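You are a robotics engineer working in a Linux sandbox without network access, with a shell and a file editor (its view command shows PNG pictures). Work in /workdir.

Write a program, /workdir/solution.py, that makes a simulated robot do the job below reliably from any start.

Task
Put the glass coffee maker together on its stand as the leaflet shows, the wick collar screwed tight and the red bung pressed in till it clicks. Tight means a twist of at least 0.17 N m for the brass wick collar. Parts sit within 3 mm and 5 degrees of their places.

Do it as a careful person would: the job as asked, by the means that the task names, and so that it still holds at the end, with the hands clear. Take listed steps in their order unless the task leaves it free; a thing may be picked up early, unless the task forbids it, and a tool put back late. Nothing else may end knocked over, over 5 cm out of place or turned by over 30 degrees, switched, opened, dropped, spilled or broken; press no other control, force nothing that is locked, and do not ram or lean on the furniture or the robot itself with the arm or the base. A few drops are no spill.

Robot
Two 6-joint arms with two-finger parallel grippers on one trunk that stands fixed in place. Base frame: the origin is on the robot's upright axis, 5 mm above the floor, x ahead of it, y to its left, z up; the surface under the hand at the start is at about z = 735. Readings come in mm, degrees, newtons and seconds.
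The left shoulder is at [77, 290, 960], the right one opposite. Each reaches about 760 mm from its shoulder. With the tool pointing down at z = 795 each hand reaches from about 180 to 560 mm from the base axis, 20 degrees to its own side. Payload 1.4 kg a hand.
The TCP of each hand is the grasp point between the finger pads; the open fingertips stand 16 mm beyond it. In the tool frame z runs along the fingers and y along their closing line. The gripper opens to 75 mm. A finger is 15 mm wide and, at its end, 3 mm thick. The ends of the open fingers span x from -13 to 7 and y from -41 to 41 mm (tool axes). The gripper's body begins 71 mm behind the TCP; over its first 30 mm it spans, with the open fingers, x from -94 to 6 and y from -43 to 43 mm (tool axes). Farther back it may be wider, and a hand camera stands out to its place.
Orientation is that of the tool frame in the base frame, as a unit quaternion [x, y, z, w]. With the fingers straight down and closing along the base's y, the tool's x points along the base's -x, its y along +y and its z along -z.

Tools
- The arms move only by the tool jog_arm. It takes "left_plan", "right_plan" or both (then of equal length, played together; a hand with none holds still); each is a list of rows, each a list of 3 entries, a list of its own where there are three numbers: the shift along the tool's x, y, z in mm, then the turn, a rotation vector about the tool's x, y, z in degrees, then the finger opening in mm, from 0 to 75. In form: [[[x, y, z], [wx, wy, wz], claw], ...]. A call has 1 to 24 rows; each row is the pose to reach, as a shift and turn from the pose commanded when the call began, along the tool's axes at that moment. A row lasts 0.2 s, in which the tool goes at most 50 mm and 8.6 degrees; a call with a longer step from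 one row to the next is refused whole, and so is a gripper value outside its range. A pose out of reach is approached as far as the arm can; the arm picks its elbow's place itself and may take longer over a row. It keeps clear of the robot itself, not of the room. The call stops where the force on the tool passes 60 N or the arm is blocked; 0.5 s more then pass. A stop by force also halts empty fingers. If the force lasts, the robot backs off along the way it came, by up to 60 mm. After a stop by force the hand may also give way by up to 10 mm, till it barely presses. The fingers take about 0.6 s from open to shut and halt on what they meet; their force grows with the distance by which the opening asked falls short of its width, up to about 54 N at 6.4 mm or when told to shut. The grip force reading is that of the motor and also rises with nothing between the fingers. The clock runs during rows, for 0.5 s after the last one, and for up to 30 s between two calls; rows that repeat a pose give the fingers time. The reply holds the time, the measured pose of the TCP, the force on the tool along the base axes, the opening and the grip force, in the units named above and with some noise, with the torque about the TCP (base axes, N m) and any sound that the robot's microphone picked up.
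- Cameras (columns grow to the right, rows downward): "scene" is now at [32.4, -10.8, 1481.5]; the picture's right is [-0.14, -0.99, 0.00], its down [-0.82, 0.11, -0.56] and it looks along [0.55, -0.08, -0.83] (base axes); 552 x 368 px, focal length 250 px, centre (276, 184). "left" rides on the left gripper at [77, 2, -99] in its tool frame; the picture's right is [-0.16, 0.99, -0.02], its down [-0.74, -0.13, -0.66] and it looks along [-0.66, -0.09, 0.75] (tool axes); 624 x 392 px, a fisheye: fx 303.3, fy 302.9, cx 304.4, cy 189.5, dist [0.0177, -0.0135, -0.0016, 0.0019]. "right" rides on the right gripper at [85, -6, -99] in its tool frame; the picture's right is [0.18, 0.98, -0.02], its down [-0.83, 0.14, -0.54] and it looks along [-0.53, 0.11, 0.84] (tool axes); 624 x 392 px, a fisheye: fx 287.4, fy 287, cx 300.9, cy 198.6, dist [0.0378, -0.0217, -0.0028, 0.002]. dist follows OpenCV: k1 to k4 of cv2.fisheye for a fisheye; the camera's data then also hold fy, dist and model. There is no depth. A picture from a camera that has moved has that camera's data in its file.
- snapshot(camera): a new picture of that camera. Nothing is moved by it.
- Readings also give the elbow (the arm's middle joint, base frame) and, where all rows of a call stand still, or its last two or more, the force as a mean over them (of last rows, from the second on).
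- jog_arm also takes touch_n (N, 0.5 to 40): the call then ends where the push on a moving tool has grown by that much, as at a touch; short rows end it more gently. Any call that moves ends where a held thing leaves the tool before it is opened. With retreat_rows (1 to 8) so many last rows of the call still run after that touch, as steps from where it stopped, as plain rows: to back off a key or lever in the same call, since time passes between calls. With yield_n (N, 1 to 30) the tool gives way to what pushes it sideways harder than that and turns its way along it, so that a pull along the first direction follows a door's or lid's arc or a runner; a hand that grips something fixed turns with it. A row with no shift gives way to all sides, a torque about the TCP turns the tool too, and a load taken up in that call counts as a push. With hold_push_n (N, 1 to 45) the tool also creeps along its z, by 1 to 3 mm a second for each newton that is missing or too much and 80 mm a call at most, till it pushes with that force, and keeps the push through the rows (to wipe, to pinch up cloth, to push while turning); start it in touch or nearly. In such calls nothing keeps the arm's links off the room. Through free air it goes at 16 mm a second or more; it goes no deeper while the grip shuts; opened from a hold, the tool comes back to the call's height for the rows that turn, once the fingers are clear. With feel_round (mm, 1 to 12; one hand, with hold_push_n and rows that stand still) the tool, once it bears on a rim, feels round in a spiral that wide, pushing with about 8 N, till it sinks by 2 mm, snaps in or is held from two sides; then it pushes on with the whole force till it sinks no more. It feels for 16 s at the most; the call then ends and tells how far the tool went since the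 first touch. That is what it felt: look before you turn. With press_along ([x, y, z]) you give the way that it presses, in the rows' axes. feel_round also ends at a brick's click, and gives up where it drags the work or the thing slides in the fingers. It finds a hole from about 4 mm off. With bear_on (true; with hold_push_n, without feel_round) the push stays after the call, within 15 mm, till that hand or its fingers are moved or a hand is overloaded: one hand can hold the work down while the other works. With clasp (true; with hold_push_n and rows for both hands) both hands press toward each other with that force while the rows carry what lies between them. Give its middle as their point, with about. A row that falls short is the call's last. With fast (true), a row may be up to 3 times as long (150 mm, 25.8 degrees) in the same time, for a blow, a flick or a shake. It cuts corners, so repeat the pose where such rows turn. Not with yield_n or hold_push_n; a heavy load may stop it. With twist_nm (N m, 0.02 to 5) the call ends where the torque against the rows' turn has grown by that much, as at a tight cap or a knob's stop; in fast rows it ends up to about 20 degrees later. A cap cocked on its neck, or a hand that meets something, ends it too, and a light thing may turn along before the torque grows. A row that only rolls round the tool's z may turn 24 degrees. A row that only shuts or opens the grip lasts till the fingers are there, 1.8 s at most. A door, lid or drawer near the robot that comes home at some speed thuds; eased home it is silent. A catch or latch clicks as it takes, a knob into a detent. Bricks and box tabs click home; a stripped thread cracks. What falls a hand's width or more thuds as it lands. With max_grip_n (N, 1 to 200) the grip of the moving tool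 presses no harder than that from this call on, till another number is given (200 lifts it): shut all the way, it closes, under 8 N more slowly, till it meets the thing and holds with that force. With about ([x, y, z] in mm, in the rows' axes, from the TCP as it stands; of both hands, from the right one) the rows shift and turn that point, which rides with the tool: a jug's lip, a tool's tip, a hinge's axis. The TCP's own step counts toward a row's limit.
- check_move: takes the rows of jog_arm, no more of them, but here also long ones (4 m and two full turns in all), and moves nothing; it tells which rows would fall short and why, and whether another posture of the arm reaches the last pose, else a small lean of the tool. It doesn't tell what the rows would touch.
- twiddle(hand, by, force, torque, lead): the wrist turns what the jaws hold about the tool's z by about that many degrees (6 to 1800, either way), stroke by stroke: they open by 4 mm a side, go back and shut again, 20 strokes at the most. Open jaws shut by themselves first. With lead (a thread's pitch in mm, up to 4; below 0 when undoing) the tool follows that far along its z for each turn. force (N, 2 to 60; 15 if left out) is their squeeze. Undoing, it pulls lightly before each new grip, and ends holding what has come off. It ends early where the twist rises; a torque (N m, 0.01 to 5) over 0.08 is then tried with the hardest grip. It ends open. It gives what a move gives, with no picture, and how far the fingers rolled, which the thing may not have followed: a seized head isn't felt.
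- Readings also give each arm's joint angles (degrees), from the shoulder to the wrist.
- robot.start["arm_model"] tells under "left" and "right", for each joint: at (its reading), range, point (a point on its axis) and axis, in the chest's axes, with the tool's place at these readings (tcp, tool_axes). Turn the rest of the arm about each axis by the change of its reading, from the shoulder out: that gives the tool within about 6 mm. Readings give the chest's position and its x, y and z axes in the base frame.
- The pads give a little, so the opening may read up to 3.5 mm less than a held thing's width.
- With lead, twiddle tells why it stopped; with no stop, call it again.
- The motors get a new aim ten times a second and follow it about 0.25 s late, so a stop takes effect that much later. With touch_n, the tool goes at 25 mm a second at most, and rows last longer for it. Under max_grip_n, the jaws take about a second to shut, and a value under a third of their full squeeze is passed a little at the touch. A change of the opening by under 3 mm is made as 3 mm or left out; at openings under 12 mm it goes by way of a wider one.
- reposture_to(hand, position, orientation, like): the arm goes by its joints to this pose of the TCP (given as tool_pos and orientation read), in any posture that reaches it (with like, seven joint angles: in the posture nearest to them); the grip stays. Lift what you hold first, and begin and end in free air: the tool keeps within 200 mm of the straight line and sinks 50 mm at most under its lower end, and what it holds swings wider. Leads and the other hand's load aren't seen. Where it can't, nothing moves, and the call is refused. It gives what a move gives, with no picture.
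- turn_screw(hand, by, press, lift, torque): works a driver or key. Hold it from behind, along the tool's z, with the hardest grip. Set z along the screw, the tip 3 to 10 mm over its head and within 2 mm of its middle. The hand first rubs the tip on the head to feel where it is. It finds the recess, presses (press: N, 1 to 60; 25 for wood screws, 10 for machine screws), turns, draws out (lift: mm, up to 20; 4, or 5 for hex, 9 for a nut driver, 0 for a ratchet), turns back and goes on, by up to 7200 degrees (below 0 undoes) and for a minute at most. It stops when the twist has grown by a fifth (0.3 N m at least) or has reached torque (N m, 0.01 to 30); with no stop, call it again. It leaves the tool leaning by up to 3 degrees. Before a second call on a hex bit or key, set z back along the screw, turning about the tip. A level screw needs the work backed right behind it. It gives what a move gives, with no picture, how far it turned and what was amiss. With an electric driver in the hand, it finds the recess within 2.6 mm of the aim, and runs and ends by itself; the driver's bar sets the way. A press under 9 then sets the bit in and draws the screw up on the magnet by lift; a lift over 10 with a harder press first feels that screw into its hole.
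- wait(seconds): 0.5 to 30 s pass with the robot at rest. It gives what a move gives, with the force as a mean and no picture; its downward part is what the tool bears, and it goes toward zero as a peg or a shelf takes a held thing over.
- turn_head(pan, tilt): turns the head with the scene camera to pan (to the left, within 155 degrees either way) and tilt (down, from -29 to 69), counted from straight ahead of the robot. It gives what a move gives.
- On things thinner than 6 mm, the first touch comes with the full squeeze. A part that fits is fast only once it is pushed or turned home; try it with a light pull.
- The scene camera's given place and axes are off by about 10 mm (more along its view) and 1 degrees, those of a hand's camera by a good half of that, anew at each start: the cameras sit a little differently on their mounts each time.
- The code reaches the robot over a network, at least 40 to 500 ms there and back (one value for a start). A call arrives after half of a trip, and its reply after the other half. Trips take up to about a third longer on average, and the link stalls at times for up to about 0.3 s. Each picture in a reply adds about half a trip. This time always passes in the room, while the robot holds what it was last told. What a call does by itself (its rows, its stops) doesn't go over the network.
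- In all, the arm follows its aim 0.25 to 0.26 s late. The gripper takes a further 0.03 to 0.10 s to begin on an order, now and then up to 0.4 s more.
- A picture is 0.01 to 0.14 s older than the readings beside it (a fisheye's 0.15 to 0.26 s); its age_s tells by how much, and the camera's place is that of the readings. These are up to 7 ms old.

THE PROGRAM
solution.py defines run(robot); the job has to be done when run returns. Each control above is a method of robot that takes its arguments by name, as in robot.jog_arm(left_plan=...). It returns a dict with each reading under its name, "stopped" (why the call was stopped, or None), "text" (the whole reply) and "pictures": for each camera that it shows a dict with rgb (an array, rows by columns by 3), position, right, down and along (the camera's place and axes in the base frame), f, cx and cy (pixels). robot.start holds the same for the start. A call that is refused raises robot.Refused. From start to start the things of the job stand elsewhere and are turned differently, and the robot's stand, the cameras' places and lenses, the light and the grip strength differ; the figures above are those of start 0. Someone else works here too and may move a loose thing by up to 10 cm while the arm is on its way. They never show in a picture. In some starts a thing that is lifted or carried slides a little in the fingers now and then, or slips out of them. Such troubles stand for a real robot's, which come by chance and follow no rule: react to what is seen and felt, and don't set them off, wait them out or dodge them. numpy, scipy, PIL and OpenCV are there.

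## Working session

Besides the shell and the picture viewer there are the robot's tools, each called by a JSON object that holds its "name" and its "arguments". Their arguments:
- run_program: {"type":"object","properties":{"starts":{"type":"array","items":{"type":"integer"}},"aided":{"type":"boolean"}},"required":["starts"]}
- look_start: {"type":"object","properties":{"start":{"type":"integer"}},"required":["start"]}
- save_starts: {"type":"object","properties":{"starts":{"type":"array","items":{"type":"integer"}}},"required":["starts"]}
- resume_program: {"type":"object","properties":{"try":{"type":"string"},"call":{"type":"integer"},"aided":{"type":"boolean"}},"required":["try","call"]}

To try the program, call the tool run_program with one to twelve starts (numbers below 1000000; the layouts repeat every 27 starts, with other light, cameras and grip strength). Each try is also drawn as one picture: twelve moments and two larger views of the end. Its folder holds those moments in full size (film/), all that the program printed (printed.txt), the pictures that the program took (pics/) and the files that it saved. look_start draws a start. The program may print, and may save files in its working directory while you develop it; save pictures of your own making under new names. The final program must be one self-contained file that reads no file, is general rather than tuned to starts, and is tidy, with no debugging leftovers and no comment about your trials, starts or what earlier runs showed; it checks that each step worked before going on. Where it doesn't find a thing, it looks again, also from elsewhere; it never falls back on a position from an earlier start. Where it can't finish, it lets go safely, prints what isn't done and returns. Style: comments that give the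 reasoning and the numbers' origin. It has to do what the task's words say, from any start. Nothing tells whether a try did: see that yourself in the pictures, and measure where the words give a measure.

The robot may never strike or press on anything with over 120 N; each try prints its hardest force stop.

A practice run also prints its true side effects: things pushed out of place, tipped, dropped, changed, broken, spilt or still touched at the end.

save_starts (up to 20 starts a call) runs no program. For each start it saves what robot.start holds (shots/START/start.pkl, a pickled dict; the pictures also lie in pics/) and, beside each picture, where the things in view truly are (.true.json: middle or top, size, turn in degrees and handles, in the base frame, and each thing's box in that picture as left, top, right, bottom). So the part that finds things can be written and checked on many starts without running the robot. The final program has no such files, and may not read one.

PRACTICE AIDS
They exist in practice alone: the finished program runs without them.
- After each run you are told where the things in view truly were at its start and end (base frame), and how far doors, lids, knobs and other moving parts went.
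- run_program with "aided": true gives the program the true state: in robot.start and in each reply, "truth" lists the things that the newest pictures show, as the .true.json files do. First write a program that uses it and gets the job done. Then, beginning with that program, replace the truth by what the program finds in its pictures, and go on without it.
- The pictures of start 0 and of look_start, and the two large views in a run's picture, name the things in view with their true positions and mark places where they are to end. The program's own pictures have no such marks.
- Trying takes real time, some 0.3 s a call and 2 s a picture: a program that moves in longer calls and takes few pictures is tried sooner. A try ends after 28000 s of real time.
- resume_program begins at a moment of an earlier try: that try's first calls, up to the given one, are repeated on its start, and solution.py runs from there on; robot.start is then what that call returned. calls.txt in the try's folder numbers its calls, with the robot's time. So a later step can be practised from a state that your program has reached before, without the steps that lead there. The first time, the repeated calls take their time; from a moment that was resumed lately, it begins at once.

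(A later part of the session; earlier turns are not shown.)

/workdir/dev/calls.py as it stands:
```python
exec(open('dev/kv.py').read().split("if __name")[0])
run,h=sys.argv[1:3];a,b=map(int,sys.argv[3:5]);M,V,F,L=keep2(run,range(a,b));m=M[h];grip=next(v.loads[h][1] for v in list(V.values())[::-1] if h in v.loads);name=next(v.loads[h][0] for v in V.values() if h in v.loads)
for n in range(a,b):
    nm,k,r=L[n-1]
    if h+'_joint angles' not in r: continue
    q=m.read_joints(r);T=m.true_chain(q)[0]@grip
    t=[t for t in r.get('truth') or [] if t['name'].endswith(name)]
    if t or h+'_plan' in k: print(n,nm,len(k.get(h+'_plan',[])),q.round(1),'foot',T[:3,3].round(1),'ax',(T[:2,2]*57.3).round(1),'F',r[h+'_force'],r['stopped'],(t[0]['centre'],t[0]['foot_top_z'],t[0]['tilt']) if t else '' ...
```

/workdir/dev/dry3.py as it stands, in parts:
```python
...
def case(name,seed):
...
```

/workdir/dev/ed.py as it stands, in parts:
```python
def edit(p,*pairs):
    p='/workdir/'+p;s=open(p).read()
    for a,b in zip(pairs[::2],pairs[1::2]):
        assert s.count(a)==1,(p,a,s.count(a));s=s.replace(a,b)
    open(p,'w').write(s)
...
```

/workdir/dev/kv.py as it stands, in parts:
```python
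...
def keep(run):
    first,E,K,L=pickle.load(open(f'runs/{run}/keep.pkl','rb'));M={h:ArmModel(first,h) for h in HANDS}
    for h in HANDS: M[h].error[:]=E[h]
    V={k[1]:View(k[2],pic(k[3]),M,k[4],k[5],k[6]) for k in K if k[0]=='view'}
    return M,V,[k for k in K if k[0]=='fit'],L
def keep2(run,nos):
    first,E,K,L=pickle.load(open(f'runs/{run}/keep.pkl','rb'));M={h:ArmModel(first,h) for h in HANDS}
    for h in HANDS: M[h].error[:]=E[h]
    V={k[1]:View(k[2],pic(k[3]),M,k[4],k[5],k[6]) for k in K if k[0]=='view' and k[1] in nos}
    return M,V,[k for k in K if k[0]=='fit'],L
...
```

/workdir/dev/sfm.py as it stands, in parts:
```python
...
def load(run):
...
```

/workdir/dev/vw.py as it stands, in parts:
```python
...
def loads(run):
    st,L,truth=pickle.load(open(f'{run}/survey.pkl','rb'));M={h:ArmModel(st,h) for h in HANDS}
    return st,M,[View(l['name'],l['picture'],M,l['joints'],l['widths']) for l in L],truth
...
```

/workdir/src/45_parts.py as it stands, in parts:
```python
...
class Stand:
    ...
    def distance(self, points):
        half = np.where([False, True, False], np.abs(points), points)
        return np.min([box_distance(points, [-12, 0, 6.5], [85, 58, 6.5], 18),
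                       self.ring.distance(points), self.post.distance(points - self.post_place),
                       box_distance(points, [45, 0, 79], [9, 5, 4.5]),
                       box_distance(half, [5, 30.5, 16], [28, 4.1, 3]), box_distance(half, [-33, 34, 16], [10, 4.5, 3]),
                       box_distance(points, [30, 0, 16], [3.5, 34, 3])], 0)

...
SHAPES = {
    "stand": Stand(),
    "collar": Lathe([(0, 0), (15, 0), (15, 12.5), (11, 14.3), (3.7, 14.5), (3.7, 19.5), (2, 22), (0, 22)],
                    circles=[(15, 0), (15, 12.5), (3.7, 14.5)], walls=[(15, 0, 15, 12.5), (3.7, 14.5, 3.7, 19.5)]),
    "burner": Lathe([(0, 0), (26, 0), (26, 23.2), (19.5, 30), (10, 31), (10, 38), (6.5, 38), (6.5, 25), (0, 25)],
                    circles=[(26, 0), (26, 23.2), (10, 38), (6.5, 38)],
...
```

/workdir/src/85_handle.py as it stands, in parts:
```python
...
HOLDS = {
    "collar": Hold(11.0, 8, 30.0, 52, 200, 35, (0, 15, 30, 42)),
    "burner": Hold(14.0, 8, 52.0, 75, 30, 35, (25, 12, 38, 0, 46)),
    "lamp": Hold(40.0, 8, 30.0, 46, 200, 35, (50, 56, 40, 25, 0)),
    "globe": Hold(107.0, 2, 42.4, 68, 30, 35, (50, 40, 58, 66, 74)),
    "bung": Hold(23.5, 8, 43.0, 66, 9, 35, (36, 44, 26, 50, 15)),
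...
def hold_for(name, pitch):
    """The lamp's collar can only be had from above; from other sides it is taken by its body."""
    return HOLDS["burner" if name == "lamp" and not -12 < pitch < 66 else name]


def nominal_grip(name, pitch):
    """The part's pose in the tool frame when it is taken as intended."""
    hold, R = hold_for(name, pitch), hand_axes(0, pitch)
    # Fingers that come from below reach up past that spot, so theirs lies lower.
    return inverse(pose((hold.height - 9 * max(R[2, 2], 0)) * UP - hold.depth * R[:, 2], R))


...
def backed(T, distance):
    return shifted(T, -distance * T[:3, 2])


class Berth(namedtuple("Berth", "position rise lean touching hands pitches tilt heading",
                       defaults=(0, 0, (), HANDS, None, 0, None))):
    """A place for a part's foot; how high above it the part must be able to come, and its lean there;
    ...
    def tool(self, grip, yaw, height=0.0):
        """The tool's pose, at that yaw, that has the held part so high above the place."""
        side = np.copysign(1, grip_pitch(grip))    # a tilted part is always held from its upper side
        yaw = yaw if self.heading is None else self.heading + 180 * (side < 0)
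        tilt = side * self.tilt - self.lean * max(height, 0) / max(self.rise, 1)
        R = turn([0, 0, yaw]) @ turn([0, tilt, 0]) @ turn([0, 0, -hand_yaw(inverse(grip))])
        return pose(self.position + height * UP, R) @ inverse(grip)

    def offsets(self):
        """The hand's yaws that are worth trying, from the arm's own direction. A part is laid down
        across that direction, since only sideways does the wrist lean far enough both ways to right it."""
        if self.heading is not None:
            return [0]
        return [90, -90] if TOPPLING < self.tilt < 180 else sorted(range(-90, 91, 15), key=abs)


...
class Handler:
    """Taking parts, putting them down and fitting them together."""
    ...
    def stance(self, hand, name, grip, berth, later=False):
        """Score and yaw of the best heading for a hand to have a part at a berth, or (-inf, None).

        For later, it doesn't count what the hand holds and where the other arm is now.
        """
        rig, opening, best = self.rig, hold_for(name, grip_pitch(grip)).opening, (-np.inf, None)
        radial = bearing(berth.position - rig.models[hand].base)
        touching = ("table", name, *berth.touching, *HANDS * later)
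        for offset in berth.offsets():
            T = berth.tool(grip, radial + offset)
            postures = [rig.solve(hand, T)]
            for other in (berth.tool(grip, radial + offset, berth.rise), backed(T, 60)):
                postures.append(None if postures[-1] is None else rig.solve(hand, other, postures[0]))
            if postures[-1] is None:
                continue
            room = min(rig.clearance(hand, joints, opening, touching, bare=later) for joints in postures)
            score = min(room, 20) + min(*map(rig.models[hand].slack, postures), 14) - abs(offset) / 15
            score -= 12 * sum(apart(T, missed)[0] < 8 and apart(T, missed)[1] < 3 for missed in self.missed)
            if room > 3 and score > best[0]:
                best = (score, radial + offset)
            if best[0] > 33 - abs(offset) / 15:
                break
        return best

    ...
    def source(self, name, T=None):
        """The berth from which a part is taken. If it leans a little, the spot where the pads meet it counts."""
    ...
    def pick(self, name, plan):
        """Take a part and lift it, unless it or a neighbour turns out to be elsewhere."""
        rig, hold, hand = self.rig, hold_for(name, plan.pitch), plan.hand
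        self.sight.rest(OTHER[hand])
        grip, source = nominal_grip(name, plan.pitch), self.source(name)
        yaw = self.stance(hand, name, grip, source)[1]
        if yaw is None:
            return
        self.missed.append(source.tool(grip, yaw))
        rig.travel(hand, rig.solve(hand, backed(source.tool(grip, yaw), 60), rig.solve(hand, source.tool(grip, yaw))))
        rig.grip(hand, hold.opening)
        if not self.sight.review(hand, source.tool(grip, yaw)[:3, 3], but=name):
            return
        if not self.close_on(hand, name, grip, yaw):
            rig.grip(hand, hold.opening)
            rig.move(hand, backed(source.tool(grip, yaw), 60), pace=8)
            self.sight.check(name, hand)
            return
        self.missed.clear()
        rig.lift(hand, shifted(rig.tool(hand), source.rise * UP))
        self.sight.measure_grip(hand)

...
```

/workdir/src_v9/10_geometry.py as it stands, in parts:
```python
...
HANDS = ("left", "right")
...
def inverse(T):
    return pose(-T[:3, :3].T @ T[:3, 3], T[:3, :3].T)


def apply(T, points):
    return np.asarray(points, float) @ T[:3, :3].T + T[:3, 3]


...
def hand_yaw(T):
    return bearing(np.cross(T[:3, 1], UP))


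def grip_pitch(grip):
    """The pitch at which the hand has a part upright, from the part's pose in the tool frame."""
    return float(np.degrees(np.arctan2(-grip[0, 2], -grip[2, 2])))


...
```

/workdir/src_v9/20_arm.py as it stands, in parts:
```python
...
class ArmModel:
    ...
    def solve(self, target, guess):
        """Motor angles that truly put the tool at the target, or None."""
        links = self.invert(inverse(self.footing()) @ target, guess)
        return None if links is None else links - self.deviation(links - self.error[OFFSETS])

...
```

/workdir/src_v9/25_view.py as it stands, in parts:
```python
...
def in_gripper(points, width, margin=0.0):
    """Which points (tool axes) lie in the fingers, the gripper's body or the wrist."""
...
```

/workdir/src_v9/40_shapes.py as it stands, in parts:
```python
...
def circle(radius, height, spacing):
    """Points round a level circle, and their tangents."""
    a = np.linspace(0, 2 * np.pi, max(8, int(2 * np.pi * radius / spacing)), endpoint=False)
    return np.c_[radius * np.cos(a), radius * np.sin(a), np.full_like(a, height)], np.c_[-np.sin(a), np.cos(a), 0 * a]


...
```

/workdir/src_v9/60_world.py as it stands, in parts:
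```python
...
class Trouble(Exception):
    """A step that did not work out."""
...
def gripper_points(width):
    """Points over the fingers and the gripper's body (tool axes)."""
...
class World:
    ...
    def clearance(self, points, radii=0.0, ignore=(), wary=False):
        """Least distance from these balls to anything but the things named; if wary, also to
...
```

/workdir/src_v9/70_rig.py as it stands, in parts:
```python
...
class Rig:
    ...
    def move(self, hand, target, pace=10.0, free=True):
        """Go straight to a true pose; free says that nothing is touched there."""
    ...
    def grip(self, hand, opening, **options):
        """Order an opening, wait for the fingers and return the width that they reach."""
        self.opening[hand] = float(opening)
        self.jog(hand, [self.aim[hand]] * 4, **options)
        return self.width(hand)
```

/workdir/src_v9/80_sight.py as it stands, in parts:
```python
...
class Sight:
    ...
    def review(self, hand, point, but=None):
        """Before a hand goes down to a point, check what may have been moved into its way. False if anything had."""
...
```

```bash
cd /workdir && wc -l dev/dry*.py; cat dev/dry3.py; echo ------; cat dev/dry.py; cat dev/dryall.sh; cat src/60_world.py
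```

```text
  67 dev/dry.py
  15 dev/dry2.py
  22 dev/dry3.py
  17 dev/dryv.py
 121 total
exec(open('/workdir/dev/dry.py').read().split("if __name__")[0])
ORDER=['lamp','globe','bung','funnel','rod','lid']
def case(name,seed):
    g=np.random.default_rng(seed);j=job_for(seed%14);w=j.world;H=j.handler;NOTES.clear();t=time.time()
    if name in ORDER:
        for n in ('collar','burner'): del w.places[n];w.loose.discard(n)
        for n in ORDER[:ORDER.index(name)]: w.places[n]=pose(H.home(n));w.loose-={n,'stand'}
    tilt=g.choice([x for x in RESTS[name] if x])
    while True:
        T=resting(name,np.array([g.uniform(300,570),g.uniform(-330,330),w.table]),tilt,g.uniform(0,360))
        if w.clearance(apply(T,SHAPES[name].surface),ignore=('table',name))>0: break
    w.places[name]=T;w.loose.add(name)
    try:
        if name in('lamp','burner'): j.workplace(name)
        elif name=='collar': H.fetch(name,flat_berth(H.free_spots(name,np.array([380,200,0]))[0]))
        else: H.fetch(name,H.seat_berth(name))
    except Exception as e:
        NOTES.append('FAIL '+repr(e))
        if not isinstance(e,Trouble): traceback.print_exc()
    print(name,seed,middle(name,T)[:2].round(),tilt,round(bearing(T[:3,2])),'gap %.0f'%w.clearance(apply(T,SHAPES[name].surface),ignore=('table',name)),f'{time.time()-t:.0f}s',*NOTES,flush=True)
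if __name__=='__main__':
    for s in range(int(sys.argv[2]),int(sys.argv[3])): case(sys.argv[1],s)
------
exec(open('/workdir/dev/vw.py').read())
import traceback
STIFFNESS=STIFFNESS*1e9;FRICTION=FRICTION*0;TREMOR=TREMOR*0;BACKLASH=BACKLASH*0
class Stub:
    def __init__(s,r,h): s.hands={h:r.tool(h) for h in HANDS};s.loads={};s.name=h;s.T=r.tool(h)
def fit_shape(shape,start,*a,**k): return Fit(start,0.8,100)
Sight.sighting=lambda s,v,n,f=BASE:(v,f,[])
VERB=os.environ.get('V')
def job_for(s,edit=None):
    top=None
    if s<14: st=pickle.load(open(glob.glob(f'runs/01[45]_start{s}')[0]+'/survey.pkl','rb'))[0];E,places,table,clutter=pickle.load(open(f'dev/w{s}.pkl','rb'))
    else:
        d=pickle.load(open(sorted(glob.glob(f'runs/*_start{s}/state_step0.pkl'))[-1],'rb'));st,E,table,clutter,top=d['start'],d['err'],d['table'],d['clutter'],d['top'];places={k:v for k,v in d['places'].items() if k not in('tube','socket')}
    j=Job(type('R0',(),dict(start=st)));r=j.rig;w=j.world;r.reply=dict(r.reply);r.n=0;r.looks=0;r.rows=0
    for h in HANDS: r.models[h].error[:]=E[h];r.motors[h]=r.aim[h]=r.solve(h,hand_pose(h,*REST))
    w.table=table;w.places={k:v.copy() for k,v in places.items()};w.loose=set(places)-{'funnel','rod'};w.clutter=None if clutter is None else cKDTree(getattr(clutter,'data',clutter))
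    w.top=PLOTS[...,0]>270 if top is None else top
    feet={p:np.r_[w.places[name][:2,3],w.table] for name,p in RACK_POSTS.items()};w.places.update({p:pose(f) for p,f in feet.items()})
    w.fixtures=[(RACK_BOARD,pose(sum(feet.values())/2))]
    if edit: edit(w)
    def jog(h,aims,**o):
        r.n+=1;r.rows+=len(aims);r.motors[h]=r.aim[h]=aims[-1];r.reply[h+'_wrist_torque']=[0,0,1];return True
    def grip(h,o,**k):
        r.opening[h]=float(o);wd=o
        if o==0:
            tip=apply(r.tool(h),[0,0,6]);near=[n for n,T in w.places.items() if n in HOLDS and np.linalg.norm(apply(T,hold_for(n,grip_pitch(spun(inverse(r.tool(h))@T,0))).height*UP)-tip)<12]
            wd=hold_for(near[0],grip_pitch(inverse(r.tool(h))@w.places[near[0]])).width if near else 52 if OTHER[h] in r.loads else 0
        r.reply[h+'_width']=wd;r.n+=1;return wd
    def look(h): r.looks+=1;return Stub(r,h)
    r.jog,r.grip,r.look,r.call=jog,grip,look,lambda *a,**k:r.reply;r.heard='snap'
    return j
NOTES=[]
def note(cls,n,f):
    g=getattr(cls,n)
    def k(s,*a,**kw):
        out=g(s,*a,**kw);t=f(s,out,*a,**kw)
        if t: NOTES.append(t)
        return out
    setattr(cls,n,k)
note(Handler,'pick',lambda s,o,n,p:f'{n}:{p.hand[0]}{p.pitch:.0f}({p.score:.0f})')
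note(Handler,'put',lambda s,o,h,p:f'put{p[0][0]:.0f},{p[0][1]:.0f}'+(f'/{p.tilt:.0f}' if p.tilt else ''))
note(Job,'push_stance',lambda s,o,d:f'push:{o[0][0]}')
note(Sight,'watch',lambda s,o,h,p,count=2,*a,**k:f'w{len(o)}' if len(o)<count else '')
note(Handler,'release',lambda s,o,h:(f'drop{(s.world.places["rod"][2,3]-s.home("rod")[2]):.0f}' if 'rod' in s.world.places and s.world.places['rod'][2,3]>s.world.table+100 and 'lid' in s.world.loose else ''))
_ex=Rig.explore
def ex(*a):
    t=time.time();w=_ex(*a);NOTES.append(f'RRT{w and len(w)}/{time.time()-t:.1f}s');return w
Rig.explore=staticmethod(ex)
_route=Rig.route
def route(s,h,goal):
    w=_route(s,h,goal)
    if w is None and VERB:
        M=s.models[h]
        for q in (s.motors[h],goal): T=M.true_chain(q)[0];print('  noway',h,q.round(),T[:3,3].round(),'room %.1f'%s.clearance(h,q),s.width(h),list(s.loads.values())[0][0] if s.loads else '')
        print('  ',{k:v[:2,3].round().tolist() for k,v in s.world.places.items()},s.tool(OTHER[h])[:3,3].round())
    return w
Rig.route=route
def dry(s,edit=None):
    j=job_for(s,edit);NOTES.clear();t=time.time();w=j.world;P=w.places['stand']
    try:
        for text,step in j.steps()[1:]: step()
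    except Exception as e:
        NOTES.append('FAIL '+text+': '+repr(e))
        if not isinstance(e,Trouble) or VERB: print(' < '.join(f'{f.name}:{f.lineno}' for f in traceback.extract_tb(e.__traceback__)[::-1]))
    print(s,P[:2,3].round(),round(bearing(P[:3,0])),f'{time.time()-t:.0f}s calls {j.rig.n} rows {j.rig.rows} looks {j.rig.looks}',*NOTES,flush=True)
if __name__=='__main__':
    for s in sys.argv[1:]: dry(int(s))
cd /workdir; V=1 OMP_NUM_THREADS=1 python3 dev/dry.py 0 1 2 3 4 5 6 > v/d1.txt & V=1 OMP_NUM_THREADS=1 python3 dev/dry.py 7 8 9 10 11 12 13 > v/d2.txt; wait; cat v/d1.txt v/d2.txt


# --------------------------------------------------------- room and planning

class Trouble(Exception):
    """A step that did not work out."""


STRAY = 100.0    # how far someone else may move a loose thing


@lru_cache(maxsize=None)
def gripper_points(width):
    """Points over the fingers and the gripper's body (tool axes)."""
    points = []
    for z in (14.2, 10, 5, 0, -6, -13.5, -21, -30, -38, -47, -57, -66):
        far = np.interp(z, *FINGER_FAR_EDGE)
        for x in np.linspace(far, 6, int((6 - far) / 9) + 2):
            for y in (np.interp(z, *FINGER_SPLAY), np.interp(z, *FINGER_THICKNESS)):
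                points += [(x, width / 2 + y, z), (x, -width / 2 - y, z)]
    body = np.stack(np.meshgrid(np.linspace(-94, 6, 9), np.linspace(-44, 44, 8), [-71, -86, -101]), -1).reshape(-1, 3)
    on_surface = (body[:, 2] == -71) | (np.abs(body[:, 1]) == 44) | (np.abs(body[:, 0] + 44) == 50)
    return np.vstack([points, body[on_surface]])


@lru_cache(maxsize=None)
def gripper_tree(width):
    return cKDTree(gripper_points(width))


def arm_balls(model, T, pivots):
    """Balls (centres, radii) round the camera, its bracket, the wrist and the forearm, sized from pictures."""
    camera = model.camera()
    housing = apply(camera, [0, 0, -10])
    hand = [housing] + [(x, housing[1] * x / 70, -110) for x in (15, 30, 45, 60)] + [(-44, 0, -125), (-44, 0, -160)]
    forearm = np.linspace(pivots[3], pivots[2], 6)
    # The fifth joint's motor stands out 50 mm from its pivot, away from where the wrist's axes cross.
    wrist = [(pivots[3] + pivots[4]) / 2, pivots[4] + 25 * unit(pivots[4] - apply(T, [-44, 0, -166]))]
    return np.vstack([apply(T, hand), wrist, forearm]), np.array([16] + [8] * 4 + [38] * 4 + [48] * 6)


class World:
    """Where things are believed to be."""

    def __init__(self):
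        # Until the table has been seen, everything below this height counts as taken: the tallest
        # part, the funnel in its rack, stands 207 mm above a table at about 735.
        self.table = 960.0
        self.top = None        # which plots are the table's free top
        self.places = {}       # pose of each part that is not in a hand
        self.loose = set()     # the parts that stand free on the table
        self.fixtures = []     # (shape, pose) of what only has to be kept clear of, such as the rack's board
        self.clutter = None    # points seen on other things, such as the leaflet

    def in_rack(self, name):
        """Whether a thing is one of the rack's posts or stands in one."""
        return any(np.linalg.norm((self.places[name] - self.places[post])[:2, 3]) < 15 for post in RACK_POSTS.values())

    def obstacles(self, ignore=()):
        return [(SHAPES[name], T) for name, T in self.places.items() if name not in ignore] + self.fixtures

    def clearance(self, points, radii=0.0, ignore=(), wary=False):
        """Least distance from these balls to anything but the things named; if wary, also to
        wherever a loose part may have been moved."""
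        # The trunk and the shoulders, as large as check_move shows the robot to take them.
        room = np.minimum(box_distance(points, [0, 0, 0], [175, 400, 850]),
                          box_distance(np.abs(points), [60, 300, 0], [70, 70, 990], 70))
        if "table" not in ignore:
            room = np.minimum(room, points[:, 2] - self.table)
        if self.clutter is not None:    # a thing may reach 30 mm beyond the features on it
            room = np.minimum(room, self.clutter.query(points, distance_upper_bound=150)[0] - 30)
        for name in self.loose if wary else ():
            aside = np.hypot(*(points - self.places[name][:3, 3])[:, :2].T) - SHAPES[name].radius - STRAY
            room = np.minimum(room, np.maximum(aside, points[:, 2] - self.table - SHAPES[name].height))
        least = (room - radii).min()
        for shape, T in self.obstacles(ignore):
            local = apply(inverse(T), points)
            rough = np.maximum(np.hypot(local[:, 0], local[:, 1]) - shape.radius, local[:, 2] - shape.height) - radii
            near = rough < least
            if near.any():
                least = min(least, (shape.distance(local[near]) - np.broadcast_to(radii, near.shape)[near]).min())
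        return float(least)
```

```bash
cd /workdir && export OMP_NUM_THREADS=1; (timeout 560 python3 dev/dry3.py collar 0 40 > v/m1.txt 2>&1 & timeout 560 python3 dev/dry3.py lamp 0 40 > v/m2.txt 2>&1; wait); cut -c1-190 v/m1.txt v/m2.txt
```

```text
collar 0 [ 374. -303.] 144 6 gap 2 6s FAIL Trouble('no hand can stand the collar up again')
collar 1 [385. -52.] 90 -62 gap 47 36s collar:r-82(24) put320,-40/90 collar:r61(20) put360,-60/17 collar:l15(32)
collar 2 [381. 208.] 144 33 gap 83 4s collar:l117(28) put380,200/90 collar:l53(10) put380,200 collar:l0(34)
collar 3 [363. 198.] 144 -150 gap 32 19s collar:l-117(26) put340,200/90 collar:l-62(12) put340,200/17 collar:l0(34)
collar 4 [439. 315.] 144 29 gap 26 11s collar:l176(-4) put380,260/144 collar:l117(28) put380,260/90 collar:l53(8) put380,260 collar:l15(32)
collar 5 [518.  11.] 144 103 gap 17 21s collar:l-117(24) put360,20/90 collar:l-54(26) put380,40/17 collar:l0(34)
collar 6 [392. -85.] 90 135 gap 33 4s collar:r45(18) put340,-60 collar:r30(31)
collar 7 [542. 183.] 144 81 gap 27 18s collar:l-125(14) put320,120/90 collar:l-54(23) put320,120/17 collar:l0(33)
collar 8 [ 400. -259.] 144 172 gap 26 16s collar:r-117(24) put360,-220/90 collar:r-62(13) put340,-200/17 collar:l30(30)
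collar 9 [378.  67.] 90 -80 gap 13 10s FAIL Trouble('no hand can stand the collar up again')
collar 10 [504. 216.] 144 -24 gap 23 6s FAIL Trouble('no hand can stand the collar up again')
collar 11 [341. 283.] 90 25 gap 54 16s collar:l90(28) put380,260/90 collar:l53(12) put380,260 collar:l15(32)
collar 12 [ 394. -179.] 144 -119 gap 37 18s collar:r-117(26) put380,-160/90 collar:r-62(12) put380,-160/17 collar:l30(31)
collar 13 [531. 206.] 144 94 gap 6 23s collar:l-133(-2) put380,260/90 collar:l-54(23) put380,300/17 collar:l0(32)
collar 14 [473.  30.] 90 -86 gap 38 11s collar:r-62(7) put300,0/17 collar:l30(30)
collar 15 [ 454. -234.] 144 -101 gap 24 16s collar:r-109(24) put380,-220/90 collar:r69(6) put380,-220/17 collar:r30(31)
collar 16 [350. 130.] 144 56 gap 45 4s collar:l117(28) put360,160/90 collar:l53(10) put380,180 collar:l0(34)
collar 17 [343.  39.] 144 133 gap 16 11s collar:l-117(25) put340,0/90 collar:l-45(11) put360,20 collar:l15(32)
collar 18 [ 494. -144.] 144 30 gap 33 29s collar:r144(28) put380,-140/144 collar:r117(28) put380,-140/90 collar:r62(28) put380,-140/17 collar:l30(31)
collar 19 [384. 143.] 144 -79 gap 51 23s collar:l125(19) put380,140/90 collar:l54(34) put380,140/17 collar:l0(34)
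collar 20 [ 424. -250.] 144 -172 gap 42 17s collar:r-117(26) put380,-280/90 collar:r-54(22) put380,-280/17 collar:r30(31)
collar 21 [465. 139.] 90 32 gap 13 26s collar:l98(18) put320,120/90 collar:l-54(23) put320,120/17 collar:l0(33)
collar 22 [ 353. -272.] 144 -125 gap 15 17s collar:r-117(18) put360,-220/90 collar:r-62(13) put340,-200/17 collar:l30(30)
collar 23 [414. -99.] 90 23 gap 55 37s collar:l-98(20) put340,-80/90 collar:r-54(18) put360,-80/17 collar:r30(30)
collar 24 [307. 199.] 90 -143 gap 3 9s FAIL Trouble('no hand can stand the collar up again')
collar 25 [ 299. -186.] 144 132 gap 13 7s FAIL Trouble('no hand can stand the collar up again')
collar 26 [ 363. -286.] 144 -103 gap 31 17s collar:r-117(26) put340,-220/90 collar:r54(28) put340,-220/17 collar:l30(31)
collar 27 [ 384. -249.] 90 116 gap 13 9s FAIL Trouble('no hand can stand the collar up again')
collar 28 [540. 176.] 144 12 gap 9 6s FAIL Trouble('no hand can stand the collar up again')
collar 29 [437.  14.] 144 95 gap 20 20s collar:l-117(18) put340,-40/90 collar:l-54(19) put360,-60/17 collar:l15(32)
collar 30 [511. 244.] 90 118 gap 100 3s collar:l45(13) put380,240 collar:l0(34)
collar 31 [ 484. -304.] 144 18 gap 20 7s FAIL Trouble('no hand can stand the collar up again')
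collar 32 [480. 218.] 144 165 gap 22 7s collar:l-117(26) put380,220/90 collar:l53(9) put380,220 collar:l0(34)
collar 33 [453. 270.] 144 92 gap 66 18s collar:l117(28) put380,240/90 collar:l54(34) put380,240/17 collar:l0(34)
collar 34 [432. 189.] 90 -43 gap 25 27s collar:l82(19) put360,200/90 collar:l70(7) put380,200/17 collar:r30(31)
collar 35 [425. 287.] 90 -19 gap 41 22s collar:l114(10) put320,300/90 collar:l54(32) put380,300/17 collar:l15(32)
collar 36 [406. 261.] 90 145 gap 42 2s collar:l-45(13) put380,280 collar:l0(34)
lamp 0 [ 377. -302.] 119 6 gap 102 11s lamp:r104(28) put380,-240/90 lamp:r50(34) put340,220
lamp 1 [387. -55.] 90 -62 gap 33 38s lamp:r-82(24) put380,20/90 lamp:r-53(16) put380,20/17 lamp:r50(34) put380,200
lamp 2 [384. 210.] 119 33 gap 71 8s lamp:l104(28) put380,200/90 lamp:l50(32) put380,200
lamp 3 [360. 197.] 119 -150 gap 17 6s lamp:l76(10) put340,180/17 lamp:r50(34) put340,180
lamp 4 [442. 317.] 119 29 gap 12 24s lamp:l151(3) put380,260/119 lamp:l105(28) put380,260/90 lamp:l50(32) put380,200
lamp 5 [517.  15.] 119 103 gap 21 32s lamp:l-96(24) put340,0/90 lamp:r-53(16) put340,0/17 lamp:r50(33) put360,200
lamp 6 [389. -83.] 90 135 gap 19 3s lamp:r50(34) put340,160
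lamp 7 [543. 186.] 119 81 gap 13 12s lamp:l-104(26) put420,120/90 lamp:l56(32) put420,120
lamp 8 [ 396. -259.] 119 172 gap 18 9s lamp:r-68(10) put320,-200/17 lamp:l50(34) put420,280
lamp 9 [378.  63.] 90 -80 gap 6 18s lamp:r-46(10) put320,120/17 lamp:r50(34) put320,160
lamp 10 [508. 214.] 119 -24 gap 5 10s FAIL Trouble('no hand can stand the lamp up again')
lamp 11 [345. 285.] 90 25 gap 38 11s lamp:l70(9) put380,280/17 lamp:r50(34) put360,280
lamp 12 [ 392. -182.] 119 -119 gap 30 8s lamp:r-68(10) put360,-160/17 lamp:l50(34) put400,180
lamp 13 [317. 292.] 119 -139 gap 112 12s lamp:l-104(26) put380,260/90 lamp:l50(18) put380,240
lamp 14 [474.  27.] 90 -86 gap 27 13s lamp:r-54(22) put320,-60/17 lamp:r50(33) put340,220
lamp 15 [ 453. -238.] 119 -101 gap 10 25s lamp:r-104(18) put340,-200/90 lamp:r-61(17) put340,-200/17 lamp:l50(32) put380,200
lamp 16 [352. 133.] 119 56 gap 39 5s lamp:l68(18) put340,140/17 lamp:r50(34) put380,200
lamp 17 [340.  41.] 119 133 gap 35 9s lamp:l-60(13) put340,80/17 lamp:r50(34) put340,180
lamp 18 [ 498. -142.] 119 30 gap 24 21s lamp:r120(15) put380,-160/90 lamp:r-54(12) put380,-160/17 lamp:r50(32) put380,200
lamp 19 [385. 140.] 119 -79 gap 40 12s lamp:l104(28) put360,160/90 lamp:l50(32) put360,200
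lamp 20 [ 420. -250.] 119 -172 gap 36 8s lamp:r-68(10) put420,-280/17 lamp:r50(34) put340,160
lamp 21 [468. 141.] 90 32 gap 59 26s lamp:l98(19) put380,100/90 lamp:l70(14) put380,100/17 lamp:l50(34) put420,120
lamp 22 [ 351. -275.] 119 -125 gap 8 8s lamp:r-68(10) put320,-200/17 lamp:l50(34) put420,280
lamp 23 [354. 144.] 90 169 gap 48 5s lamp:l-45(16) put360,160 lamp:r50(34) put320,160
lamp 24 [ 307. -107.] 90 136 gap 75 40s lamp:r-74(18) put380,-140/90 lamp:r-53(16) put380,-140/17 lamp:l50(31) put360,320
lamp 25 [ 297. -184.] 119 132 gap 6 14s lamp:r-104(20) put400,-260/90 lamp:r50(34) put360,280
lamp 26 [ 362. -290.] 119 -103 gap 20 8s lamp:r-68(10) put320,-240/17 lamp:l50(34) put400,180
lamp 27 [ 382. -245.] 90 116 gap 5 3s lamp:r50(28) put380,240
lamp 28 [ 317. -116.] 119 -45 gap 93 12s lamp:r104(28) put360,-80/90 lamp:r50(33) put340,220
lamp 29 [436.  17.] 119 95 gap 45 10s lamp:l-68(4) put340,20/17 lamp:r50(34) put380,200
lamp 30 [509. 247.] 90 118 gap 85 2s lamp:l50(32) put380,200
lamp 31 [314. 115.] 119 170 gap 83 15s lamp:l-104(26) put360,120/90 lamp:l50(32) put340,180
lamp 32 [477. 219.] 119 165 gap 7 6s lamp:l-68(10) put380,220/17 lamp:r50(34) put380,200
lamp 33 [453. 274.] 119 92 gap 53 6s lamp:l68(18) put380,260/17 lamp:r50(34) put360,200
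lamp 34 [435. 187.] 90 -43 gap 8 10s FAIL Trouble('no hand can stand the lamp up again')
lamp 35 [429. 285.] 90 -19 gap 20 13s lamp:l106(16) put340,300/90 lamp:l50(34) put420,120
lamp 36 [403. 263.] 90 145 gap 30 5s lamp:l-45(16) put420,280 lamp:l50(34) put420,280
lamp 37 [ 477. -289.] 90 -107 gap 10 3s lamp:r50(29) put320,160
lamp 38 [ 336. -287.] 90 -95 gap 46 4s lamp:r56(29) put360,320
lamp 39 [ 444. -236.] 119 110 gap 51 7s lamp:r-68(10) put380,-260/17 lamp:r50(32) put360,280
```

```bash
cd /workdir && python3 - <<'EOF'
exec(open('dev/ed.py').read())
edit('src/85_handle.py',
'''    def offsets(self):''','''    def opening(self, hold):
        """A part that has fallen may lie close to something, so the fingers come with just 4 mm to spare a side."""
        return hold.opening if self.heading is None else min(hold.opening, hold.width + 8)

    def offsets(self):''',
'''rig, opening, best = self.rig, hold_for(name, grip_pitch(grip)).opening, (-np.inf, None)''',
'''rig, opening, best = self.rig, berth.opening(hold_for(name, grip_pitch(grip))), (-np.inf, None)''',
'''        rig.grip(hand, hold.opening)
        if not self.sight.review(''','''        rig.grip(hand, source.opening(hold))
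        if not self.sight.review(''',
'''            rig.grip(hand, hold.opening)
            rig.move(hand, backed(source''','''            rig.grip(hand, source.opening(hold))
            rig.move(hand, backed(source''')
EOF
export OMP_NUM_THREADS=1; for s in 0 9 10 24; do python3 dev/dry3.py collar $s $((s+1)); done > v/m1.txt & for s in 25 27 28 31; do python3 dev/dry3.py collar $s $((s+1)); done > v/m2.txt; wait; cat v/m1.txt v/m2.txt
awk '/mark step7/,/mark step8/' runs/046_start48/dbg.txt | grep -v "fit \|lift F\|truth [lc]" | cut -c1-170 | head -60
```

```text
collar 0 [ 374. -303.] 144 6 gap 2 6s FAIL Trouble('no hand can stand the collar up again')
collar 9 [378.  67.] 90 -80 gap 13 13s collar:r-62(10) put320,-20/17 collar:r30(30)
collar 10 [504. 216.] 144 -24 gap 23 6s FAIL Trouble('no hand can stand the collar up again')
collar 24 [307. 199.] 90 -143 gap 3 9s FAIL Trouble('no hand can stand the collar up again')
collar 25 [ 299. -186.] 144 132 gap 13 15s collar:r-125(12) put400,-240/90 collar:r-54(22) put380,-260/17 collar:l42(28)
collar 27 [ 384. -249.] 90 116 gap 13 3s collar:r-45(14) put340,-260 collar:l42(28)
collar 28 [540. 176.] 144 12 gap 9 6s FAIL Trouble('no hand can stand the collar up again')
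collar 31 [ 484. -304.] 144 18 gap 20 7s FAIL Trouble('no hand can stand the collar up again')
== mark step7 call 492
   time 863.3
492 863s >assemble rod
492 863s >fetch rod [497.4 -72.9 939.4]
493 869s >pick rod Plan(score=34.0, hand='right', pitch=44)
495 875s >review right [ 472.9 -210.7  853.4]
495 875s >close_on right rod 12.193812927659051
   closed True 12.7 | true [475.0, -210.0] foot 761.0 tilt 1
506 889s >measure_grip right
   grip None [ 477.2 -207.4  804.8] lean 0.5 | true [473.0, -209.0] foot 809.0 tilt 0
508 890s >insert right Seat(host='funnel', height=86.5, entry=105.5, mouth=140.0, push=0, lean=22)
508 890s >bring right [497.4 -72.9 939.4]
509 896s >measure_grip right
   grip None [ 448.7  -97.6 1088.9] lean 21.8 | true [428.0, -107.0] foot 1088.0 tilt 22
512 899s >measure_grip right
   grip None [ 497.5  -73.7 1064.2] lean 21.7 | true [477.0, -82.0] foot 1064.0 tilt 22
514 900s >review right [497.4 -72.9 939.4]
514 900s >enter right Seat(host='funnel', height=86.5, entry=105.5, mouth=140.0, push=0, lean=22) 27.430304570450136
515 902s >line_up right Seat(host='funnel', height=86.5, entry=105.5, mouth=140.0, push=0, lean=22) 27.430304570450136
515 902s >watch left
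   ease in rod [ 0.5 -0.6  1.8] | true [483.0, -84.0] foot 1033.0 tilt 17
531 934s >lower right Seat(host='funnel', height=86.5, entry=105.5, mouth=140.0, push=0, lean=22) 27.430304570450136
   ease in rod [0.2 0.3 1. ] | true [492.0, -77.0] foot 961.0 tilt 3
TROUBLE 544 Trouble('the rod sticks in the funnel') lower < insert < assemble < <lambda>
      truth stand  [479.0, -76.0, 789.0] yaw -102.0 tilt 0 [744.0, 834.0]
      truth burner  [489.0, -79.0, 777.0] yaw -162.0 tilt 0 [758.0, 796.0]
      truth globe  [490.0, -78.0, 882.0] yaw -156.0 tilt 0 [820.0, 945.0]
      truth funnel  [490.0, -78.0, 953.0] yaw -106.0 tilt 0 [857.0, 1049.0]
      truth rod  [478.0, -83.0, 1119.0] yaw -89.0 tilt 19 [1068.0, 1170.0]
      truth bung  [490.0, -78.0, 943.0] yaw -123.0 tilt 0 [930.0, 957.0]
== mark trouble1 call 544
   time 957.0
544 957s >recover the rod sticks in the funnel
544 957s >measure_grip right
   grip None [ 499.3  -73.4 1068.6] lean 22.7 | true [478.0, -83.0] foot 1068.0 tilt 19
546 958s >refresh
551 966s >assemble rod
551 966s >fetch rod [497.4 -72.9 939.4]
551 966s >insert right Seat(host='funnel', height=86.5, entry=105.5, mouth=140.0, push=0, lean=22)
551 966s >bring right [497.4 -72.9 939.4]
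552 970s >measure_grip right
   grip None [ 447.9  -98.7 1092.3] lean 18.3 | true [430.0, -107.0] foot 1092.0 tilt 19
555 973s >measure_grip right
   grip None [ 498.   -73.8 1064.9] lean 21.9 | true [477.0, -82.0] foot 1064.0 tilt 22
557 974s >review right [497.4 -72.9 939.4]
557 974s >enter right Seat(host='funnel', height=86.5, entry=105.5, mouth=140.0, push=0, lean=22) 27.430304570450136
558 977s >line_up right Seat(host='funnel', height=86.5, entry=105.5, mouth=140.0, push=0, lean=22) 27.430304570450136
558 977s >watch left
   ease in rod [ 0.3 -0.1  0. ] | true [480.0, -84.0] foot 1031.0 tilt 16
574 1007s >lower right Seat(host='funnel', height=86.5, entry=105.5, mouth=140.0, push=0, lean=22) 27.430304570450136
   ease in rod [0.2 0.5 2. ] | true [489.0, -79.0] foot 965.0 tilt 4
581 1020s >release right
584 1025s >is_home rod right
   home True | true [491.0, -78.0] foot 943.0 tilt 1
== mark step8 call 586
```

```bash
cd /workdir && python3 dev/calls.py 046_start48 right 527 541| cut -c1-200; python3 dev/calls.py 046_start48 right 570 583| cut -c1-200; python3 - <<'EOF'
import pickle
first,E,K,L=pickle.load(open('/workdir/runs/046_start48/keep.pkl','rb'));last=None
for n,(nm,k,r) in enumerate(L,1):
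    for t in r.get('truth') or []:
        if 'stand' in t['name'] and (t['centre'],t['yaw'])!=last: last=(t['centre'],t['yaw']);print(n,nm,list(k),last)
EOF
grep -n "^[0-9]* [0-9]*s >\(slide\|place_lamp\|assemble\|press\|release\|lower\|enter\)" runs/046_start48/dbg.txt | cut -c1-60 | head -40
cat > dev/t37.py <<'EOF'
exec(open('/workdir/dev/dry3.py').read().split("if __name__=='__main__':\n    for s in range")[0])
def to(s,name):
    r=s.rig;src=s.source(name);print(src,{k:v[:2,3].round().tolist() for k,v in s.world.places.items()})
    for hand in HANDS:
      for pitch in list(range(-179,-80,10))+list(range(89,181,10)):
        grip=nominal_grip(name,pitch);T=src.tool(grip,0);q=r.solve(hand,T)
        if q is not None: print(hand,pitch,'yaw %.0f'%hand_yaw(T),q.round(0),round(r.clearance(hand,q,38,('table',name,*HANDS),bare=True),1),s.stance(hand,name,grip,src,later=True))
    raise Trouble('x')
Handler.turn_over=to
for s in (10,28,31): case('collar',s)
EOF
python3 dev/t37.py
```

```text
528 wait 0 [25.9 -0.1 88.9 29.1 87.6 -2.5] foot [ 497.4  -73.6 1049.4] ax [-16.7  -8.6] F [0.2, 0.1, -0.5] None ([480.0, -85.0, 1099.0], [1049.0, 1150.0], 19)
530 jog_arm 20 [25.7  2.4 87.6 30.8 87.2 -2.7] foot [ 498.   -73.4 1032.8] ax [-14.2  -7.4] F [0.6, -0.5, -0.6] None ([483.0, -84.0, 1084.0], [1033.0, 1134.0], 17)
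531 jog_arm 0 [25.8  2.4 87.6 30.8 87.3 -2.7] foot [ 498.1  -73.5 1032.8] ax [-14.3  -7.4] F [0.2, -0.7, -0.5] None ([483.0, -84.0, 1084.0], [1033.0, 1134.0], 17)
532 jog_arm 5 [25.9  5.  86.1 32.8 87.5 -2.7] foot [ 497.3  -73.1 1015.5] ax [-11.6  -6. ] F [-3.1, -1.3, -3.1] None ([485.0, -82.0, 1067.0], [1016.0, 1118.0], 14)
533 jog_arm 9 [26.2  9.7 83.8 35.4 87.6 -2.8] foot [496.7 -71.6 985.1] ax [-7.2 -3.7] F [-4.0, -3.0, -1.7] None ([488.0, -79.0, 1037.0], [987.0, 1088.0], 8)
534 jog_arm 3 [26.1 12.2 82.  37.3 87.5 -2.8] foot [496.9 -72.3 972.4] ax [-5.  -2.6] F [5.1, 2.2, 2.5] None ([490.0, -79.0, 1024.0], [974.0, 1074.0], 6)
535 jog_arm 7 [25.9 12.4 81.9 37.1 87.5 -2.8] foot [498.4 -73.2 971.3] ax [-5.  -2.6] F [-1.2, -0.1, -2.6] None ([491.0, -79.0, 1024.0], [973.0, 1074.0], 6)
536 jog_arm 15 [26.  15.  80.1 38.9 87.5 -2.6] foot [497.7 -72.5 958. ] ax [-2.7 -1.6] F [-2.3, -1.1, -1.4] None ([492.0, -77.0, 1010.0], [961.0, 1060.0], 3)
537 jog_arm 4 [26.1 16.9 78.5 38.7 87.6 -2.7] foot [504.5 -68.7 953.8] ax [-2.6 -1.4] F [0.4, 0.1, -0.2] None ([502.0, -73.0, 1010.0], [961.0, 1059.0], 0)
538 jog_arm 4 [26.  16.2 79.5 39.4 87.5 -2.9] foot [497.6 -72.9 950.3] ax [-1.7 -0.9] F [1.3, 0.7, 0.8] None ([495.0, -76.0, 1006.0], [957.0, 1056.0], 1)
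539 jog_arm 2 [26.  16.6 78.1 39.3 87.5 -2.6] foot [503.6 -69.7 957. ] ax [-2.6 -1.6] F [-1.7, -1.3, -0.7] None ([500.0, -74.0, 1013.0], [964.0, 1062.0], 0)
540 jog_arm 5 [25.7 11.8 82.3 34.7 87.5 -2.8] foot [508.4 -70.3 981.2] ax [-7.4 -3.8] F [6.1, 3.2, 4.1] None ([500.0, -75.0, 1037.0], [987.0, 1087.0], 5)
571 wait 0 [25.9 -4.4 97.2 21.8 87.3 -2.6] foot [ 496.5  -73.2 1049.2] ax [-16.8  -8.7] F [-0.7, 0.4, 0.4] None ([476.0, -85.0, 1099.0], [1048.0, 1150.0], 19)
573 jog_arm 20 [25.9 -1.6 95.5 23.9 87.4 -2.5] foot [ 497.9  -73.1 1031.1] ax [-14.   -7.3] F [0.4, 1.5, -0.4] None ([480.0, -84.0, 1082.0], [1031.0, 1133.0], 16)
574 jog_arm 0 [25.9 -1.6 95.5 23.9 87.4 -2.5] foot [ 497.9  -73.1 1031.1] ax [-14.   -7.3] F [0.9, 1.7, 0.1] None ([480.0, -84.0, 1082.0], [1031.0, 1133.0], 16)
575 jog_arm 5 [26.   0.9 94.1 26.  87.5 -2.5] foot [ 497.3  -73.1 1014.4] ax [-11.3  -6. ] F [-0.4, -0.7, 0.5] None ([481.0, -83.0, 1066.0], [1015.0, 1117.0], 13)
576 jog_arm 8 [26.   5.2 92.1 28.7 87.6 -2.5] foot [496.6 -73.8 984.5] ax [-6.9 -3.7] F [2.0, 0.7, 1.6] None ([484.0, -81.0, 1037.0], [987.0, 1088.0], 8)
577 jog_arm 3 [26.2  7.7 90.7 30.  87.7 -2.8] foot [496.5 -72.7 970. ] ax [-4.9 -2.4] F [-1.7, -0.8, -1.7] None ([486.0, -80.0, 1023.0], [973.0, 1073.0], 5)
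578 jog_arm 7 [26.1  8.  89.9 30.7 87.4 -2.4] foot [496.4 -71.7 971.1] ax [-4.4 -2.7] F [-0.9, -0.2, 0.4] None ([486.0, -79.0, 1024.0], [974.0, 1075.0], 5)
579 jog_arm 7 [26.   8.  90.3 30.1 87.6 -2.5] foot [498.3 -73.3 970.2] ax [-4.7 -2.6] F [-0.2, -0.8, -0.9] None ([488.0, -81.0, 1023.0], [973.0, 1073.0], 5)
580 jog_arm 15 [26.   9.9 88.6 31.8 87.3 -2.7] foot [497.7 -72.5 961.6] ax [-3.  -1.8] F [-0.2, 0.1, -0.2] None ([489.0, -79.0, 1015.0], [965.0, 1065.0], 4)
581 jog_arm 1 [26.   9.9 88.6 31.8 87.3 -2.7] foot [497.7 -72.5 961.6] ax [-3.  -1.8] F [-0.3, -1.2, 0.2] None ([489.0, -79.0, 1015.0], [965.0, 1065.0], 4)
582 jog_arm 1 [26.   9.9 88.6 31.9 87.2 -2.7] foot [497.  -72.5 961.2] ax [-2.9 -1.8] F [-5.7, -2.7, -4.0] None ([488.0, -79.0, 1015.0], [965.0, 1065.0], 4)
1 jog_arm ['left_plan'] ([481.0, -75.0, 789.0], -100.0)
487 jog_arm ['right_plan'] ([481.0, -74.0, 789.0], -100.0)
537 jog_arm ['right_plan'] ([479.0, -76.0, 789.0], -102.0)
62:100 158s >enter left Seat(host='burner', height=35.0, ent
83:117 189s >lower left Seat(host='burner', height=35.0, ent
139:228 412s >slide_lamp
140:228 412s >place_lamp
157:240 437s >release left
195:279 495s >release left
213:300 544s >assemble globe
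246:328 581s >enter left Seat(host='stand', height=75.5, ent
267:346 615s >lower left Seat(host='stand', height=75.5, ent
268:349 618s >release left
289:360 636s >assemble bung
318:384 681s >enter right Seat(host='globe', height=110.5, e
339:403 716s >lower right Seat(host='globe', height=110.5, e
340:407 722s >release right
343:410 727s >press_bung
373:437 768s >assemble funnel
406:465 813s >enter right Seat(host='bung', height=-73.3, en
427:482 848s >lower right Seat(host='bung', height=-73.3, en
428:487 858s >release right
437:492 863s >assemble rod
466:514 900s >enter right Seat(host='funnel', height=86.5, e
487:531 934s >lower right Seat(host='funnel', height=86.5, e
517:551 966s >assemble rod
530:557 974s >enter right Seat(host='funnel', height=86.5, e
551:574 1007s >lower right Seat(host='funnel', height=86.5, 
553:581 1020s >release right
562:586 1026s >assemble lid
590:608 1062s >enter right Seat(host='funnel', height=185.4,
625:634 1104s >lower right Seat(host='funnel', height=185.4,
626:635 1104s >release right
Berth(position=array([498.29, 218.15, 744.55]), rise=35, lean=0, touching=(), hands=('left', 'right'), pitches=None, tilt=144.0, heading=-23.96215049343074) {'stand': [485.0, -18.0], 'bung': [428.0, -238.0], 'lid': [363.0, 182.0], 'funnel': [566.0, -281.0], 'burner': [368.0, 301.0], 'collar': [498.0, 218.0], 'globe': [503.0, 296.0], 'rod': [559.0, -192.0], 'tube': [566.0, -281.0], 'socket': [559.0, -192.0]}
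left 139 yaw -24 [ 13.  68.  50.  63.  94. -13.] 4.6 (17.18885865503411, -10.575145621293581)
left 149 yaw -24 [ 13.  56.  73.  43.  92. -13.] 0.5 (-inf, None)
left 159 yaw -24 [ 12.  47.  90.  25.  89. -14.] -3.2 (-inf, None)
left 169 yaw -24 [ 11.  41. 104.   7.  87. -14.] -5.9 (-inf, None)
left 179 yaw -24 [ 10.  37. 116. -11.  84. -14.] -7.7 (-inf, None)
collar 10 [504. 216.] 144 -24 gap 23 0s FAIL Trouble('x')
Berth(position=array([533.46, 174.25, 748.28]), rise=35, lean=0, touching=(), hands=('left', 'right'), pitches=None, tilt=144.0, heading=11.591496317935944) {'lid': [394.0, 114.0], 'bung': [400.0, 18.0], 'stand': [537.0, -137.0], 'collar': [533.0, 174.0], 'funnel': [591.0, -366.0], 'burner': [406.0, -329.0], 'globe': [486.0, 209.0], 'rod': [586.0, -276.0], 'tube': [591.0, -366.0], 'socket': [586.0, -276.0]}
left 149 yaw 12 [13. 66. 52. 57. 92. 25.] -9.0 (-inf, None)
left 159 yaw 12 [15. 55. 73. 37. 97. 26.] -15.7 (-inf, None)
left 169 yaw 12 [ 17.  48.  89.  20. 101.  26.] -22.7 (-inf, None)
left 179 yaw 12 [ 19.  43. 102.   3. 107.  26.] -29.9 (-inf, None)
collar 28 [540. 176.] 144 12 gap 9 0s FAIL Trouble('x')
Berth(position=array([ 477.61, -305.59,  753.34]), rise=35, lean=0, touching=(), hands=('left', 'right'), pitches=None, tilt=144.0, heading=18.43592898605627) {'stand': [507.0, 11.0], 'bung': [433.0, 216.0], 'lid': [332.0, -242.0], 'funnel': [557.0, -297.0], 'burner': [327.0, 92.0], 'collar': [478.0, -306.0], 'globe': [570.0, 263.0], 'rod': [549.0, -208.0], 'tube': [557.0, -297.0], 'socket': [549.0, -208.0]}
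right 129 yaw 18 [  3.  75.  40.  81.  93. -15.] -38.9 (-inf, None)
right 139 yaw 18 [  2.  60.  66.  60.  90. -16.] -39.8 (-inf, None)
right 149 yaw 18 [  0.  50.  84.  43.  87. -18.] -27.0 (-inf, None)
right 159 yaw 18 [ -1.  42.  98.  27.  84. -18.] -24.3 (-inf, None)
right 169 yaw 18 [ -2.  36. 111.  10.  80. -19.] -15.3 (-inf, None)
right 179 yaw 18 [ -4.  32. 123.  -7.  76. -19.] 18.0 (-inf, None)
collar 31 [ 484. -304.] 144 18 gap 20 0s FAIL Trouble('x')
```

```bash
cd /workdir && cat > dev/t38.py <<'EOF'
exec(open('dev/kv.py').read().split("if __name")[0])
M,V,F,L=keep2('046_start48',range(520,580))
b=Berth(np.array([0,0,86.5]),125.5,22);rim=circle(35,192,1)[0]
def show(tag,g):
    c=[SHAPES['funnel'].distance(apply(b.tool(g,0,h),gripper_points(30))).min() for h in range(30)]
    f=lambda w,m:next((h for h in range(-10,40) if not in_gripper(apply(inverse(b.tool(g,0,h)),rim),w,m).any()),99)
    print(tag,'pitch %.0f'%grip_pitch(g),'pads',apply(inverse(g),[0,0,8]).round(1),'old',next((h for h in range(30) if c[h]>2.5),30),'closed',f(13,1.7),'open',f(30,1.7),'open22',f(22,1.7),'open m',f(30,3.5),f(22,4),np.round(c[::2],0))
for no,v in V.items():
    if v.name=='right' and 'right' in v.loads: show(no,v.loads['right'][1])
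for p in HOLDS['rod'].pitches: show('nom',nominal_grip('rod',p))
EOF
python3 dev/t38.py
```

```text
523 pitch 45 pads [ 1.3  0.1 92.6] old 0 closed -5 open 0 open22 -2 open m 5 3 [ 4.  4.  4.  5.  6.  7.  7.  8. 10. 10. 11. 12. 13. 14. 15.]
529 pitch 45 pads [ 0.9 -3.  91.5] old 6 closed -2 open 5 open22 1 open m 10 7 [ 2.  1.  1.  3.  4.  4.  5.  6.  7.  7.  9. 10. 10. 11. 12.]
546 pitch 45 pads [ 1.3  0.1 92.6] old 0 closed -5 open 0 open22 -2 open m 5 3 [ 4.  4.  4.  5.  6.  7.  7.  8. 10. 10. 11. 12. 13. 14. 15.]
551 pitch 44 pads [ 0.1  0.1 88.8] old 3 closed -1 open 5 open22 2 open m 11 8 [-0.  2.  2.  2.  3.  4.  6.  6.  6.  8.  9. 10. 10. 12. 13.]
554 pitch 44 pads [ 0.1  0.1 88.8] old 3 closed -1 open 5 open22 2 open m 11 8 [-0.  2.  2.  2.  3.  4.  6.  6.  6.  8.  9. 10. 10. 12. 13.]
557 pitch 48 pads [-3.2 -0.  88.6] old 11 closed 6 open 12 open22 8 open m 16 14 [-0. -0. -0. -1.  0.  2.  3.  3.  4.  5.  6.  7.  8. 10. 11.]
566 pitch 48 pads [-3.4 -0.1 88.6] old 11 closed 6 open 12 open22 9 open m 16 14 [-0. -0. -1. -1.  0.  2.  3.  3.  4.  5.  6.  7.  8.  9. 10.]
572 pitch 48 pads [-7.5 -2.3 88.7] old 20 closed 11 open 18 open22 14 open m 22 20 [-1. -2. -2. -2. -1. -2. -1.  1.  2.  2.  3.  4.  5.  6.  8.]
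nom pitch 44 pads [-0.  0. 91.] old 1 closed -3 open 3 open22 -1 open m 7 6 [ 2.  3.  3.  3.  5.  6.  6.  7.  8.  9. 10. 11. 12. 13. 14.]
nom pitch 50 pads [-0.  0. 91.] old 9 closed 1 open 6 open22 4 open m 11 10 [-0.  2.  2.  1.  2.  4.  5.  6.  7.  8.  9. 10. 11. 12. 14.]
nom pitch 56 pads [ 0.  0. 91.] old 11 closed 6 open 10 open22 8 open m 14 13 [ 1.  0.  0.  1.  0.  2.  4.  5.  5.  7.  8.  9. 10. 12. 13.]
nom pitch 62 pads [ 0.  0. 91.] old 14 closed 10 open 13 open22 11 open m 16 16 [ 0. -0. -1. -1. -0. -1.  2.  3.  4.  5.  7.  8. 10. 11. 12.]
nom pitch 68 pads [ 0.  0. 91.] old 16 closed 14 open 16 open22 15 open m 19 18 [-0. -1. -2. -2. -2. -1. -1.  1.  3.  4.  5.  7.  8. 10. 12.]
```

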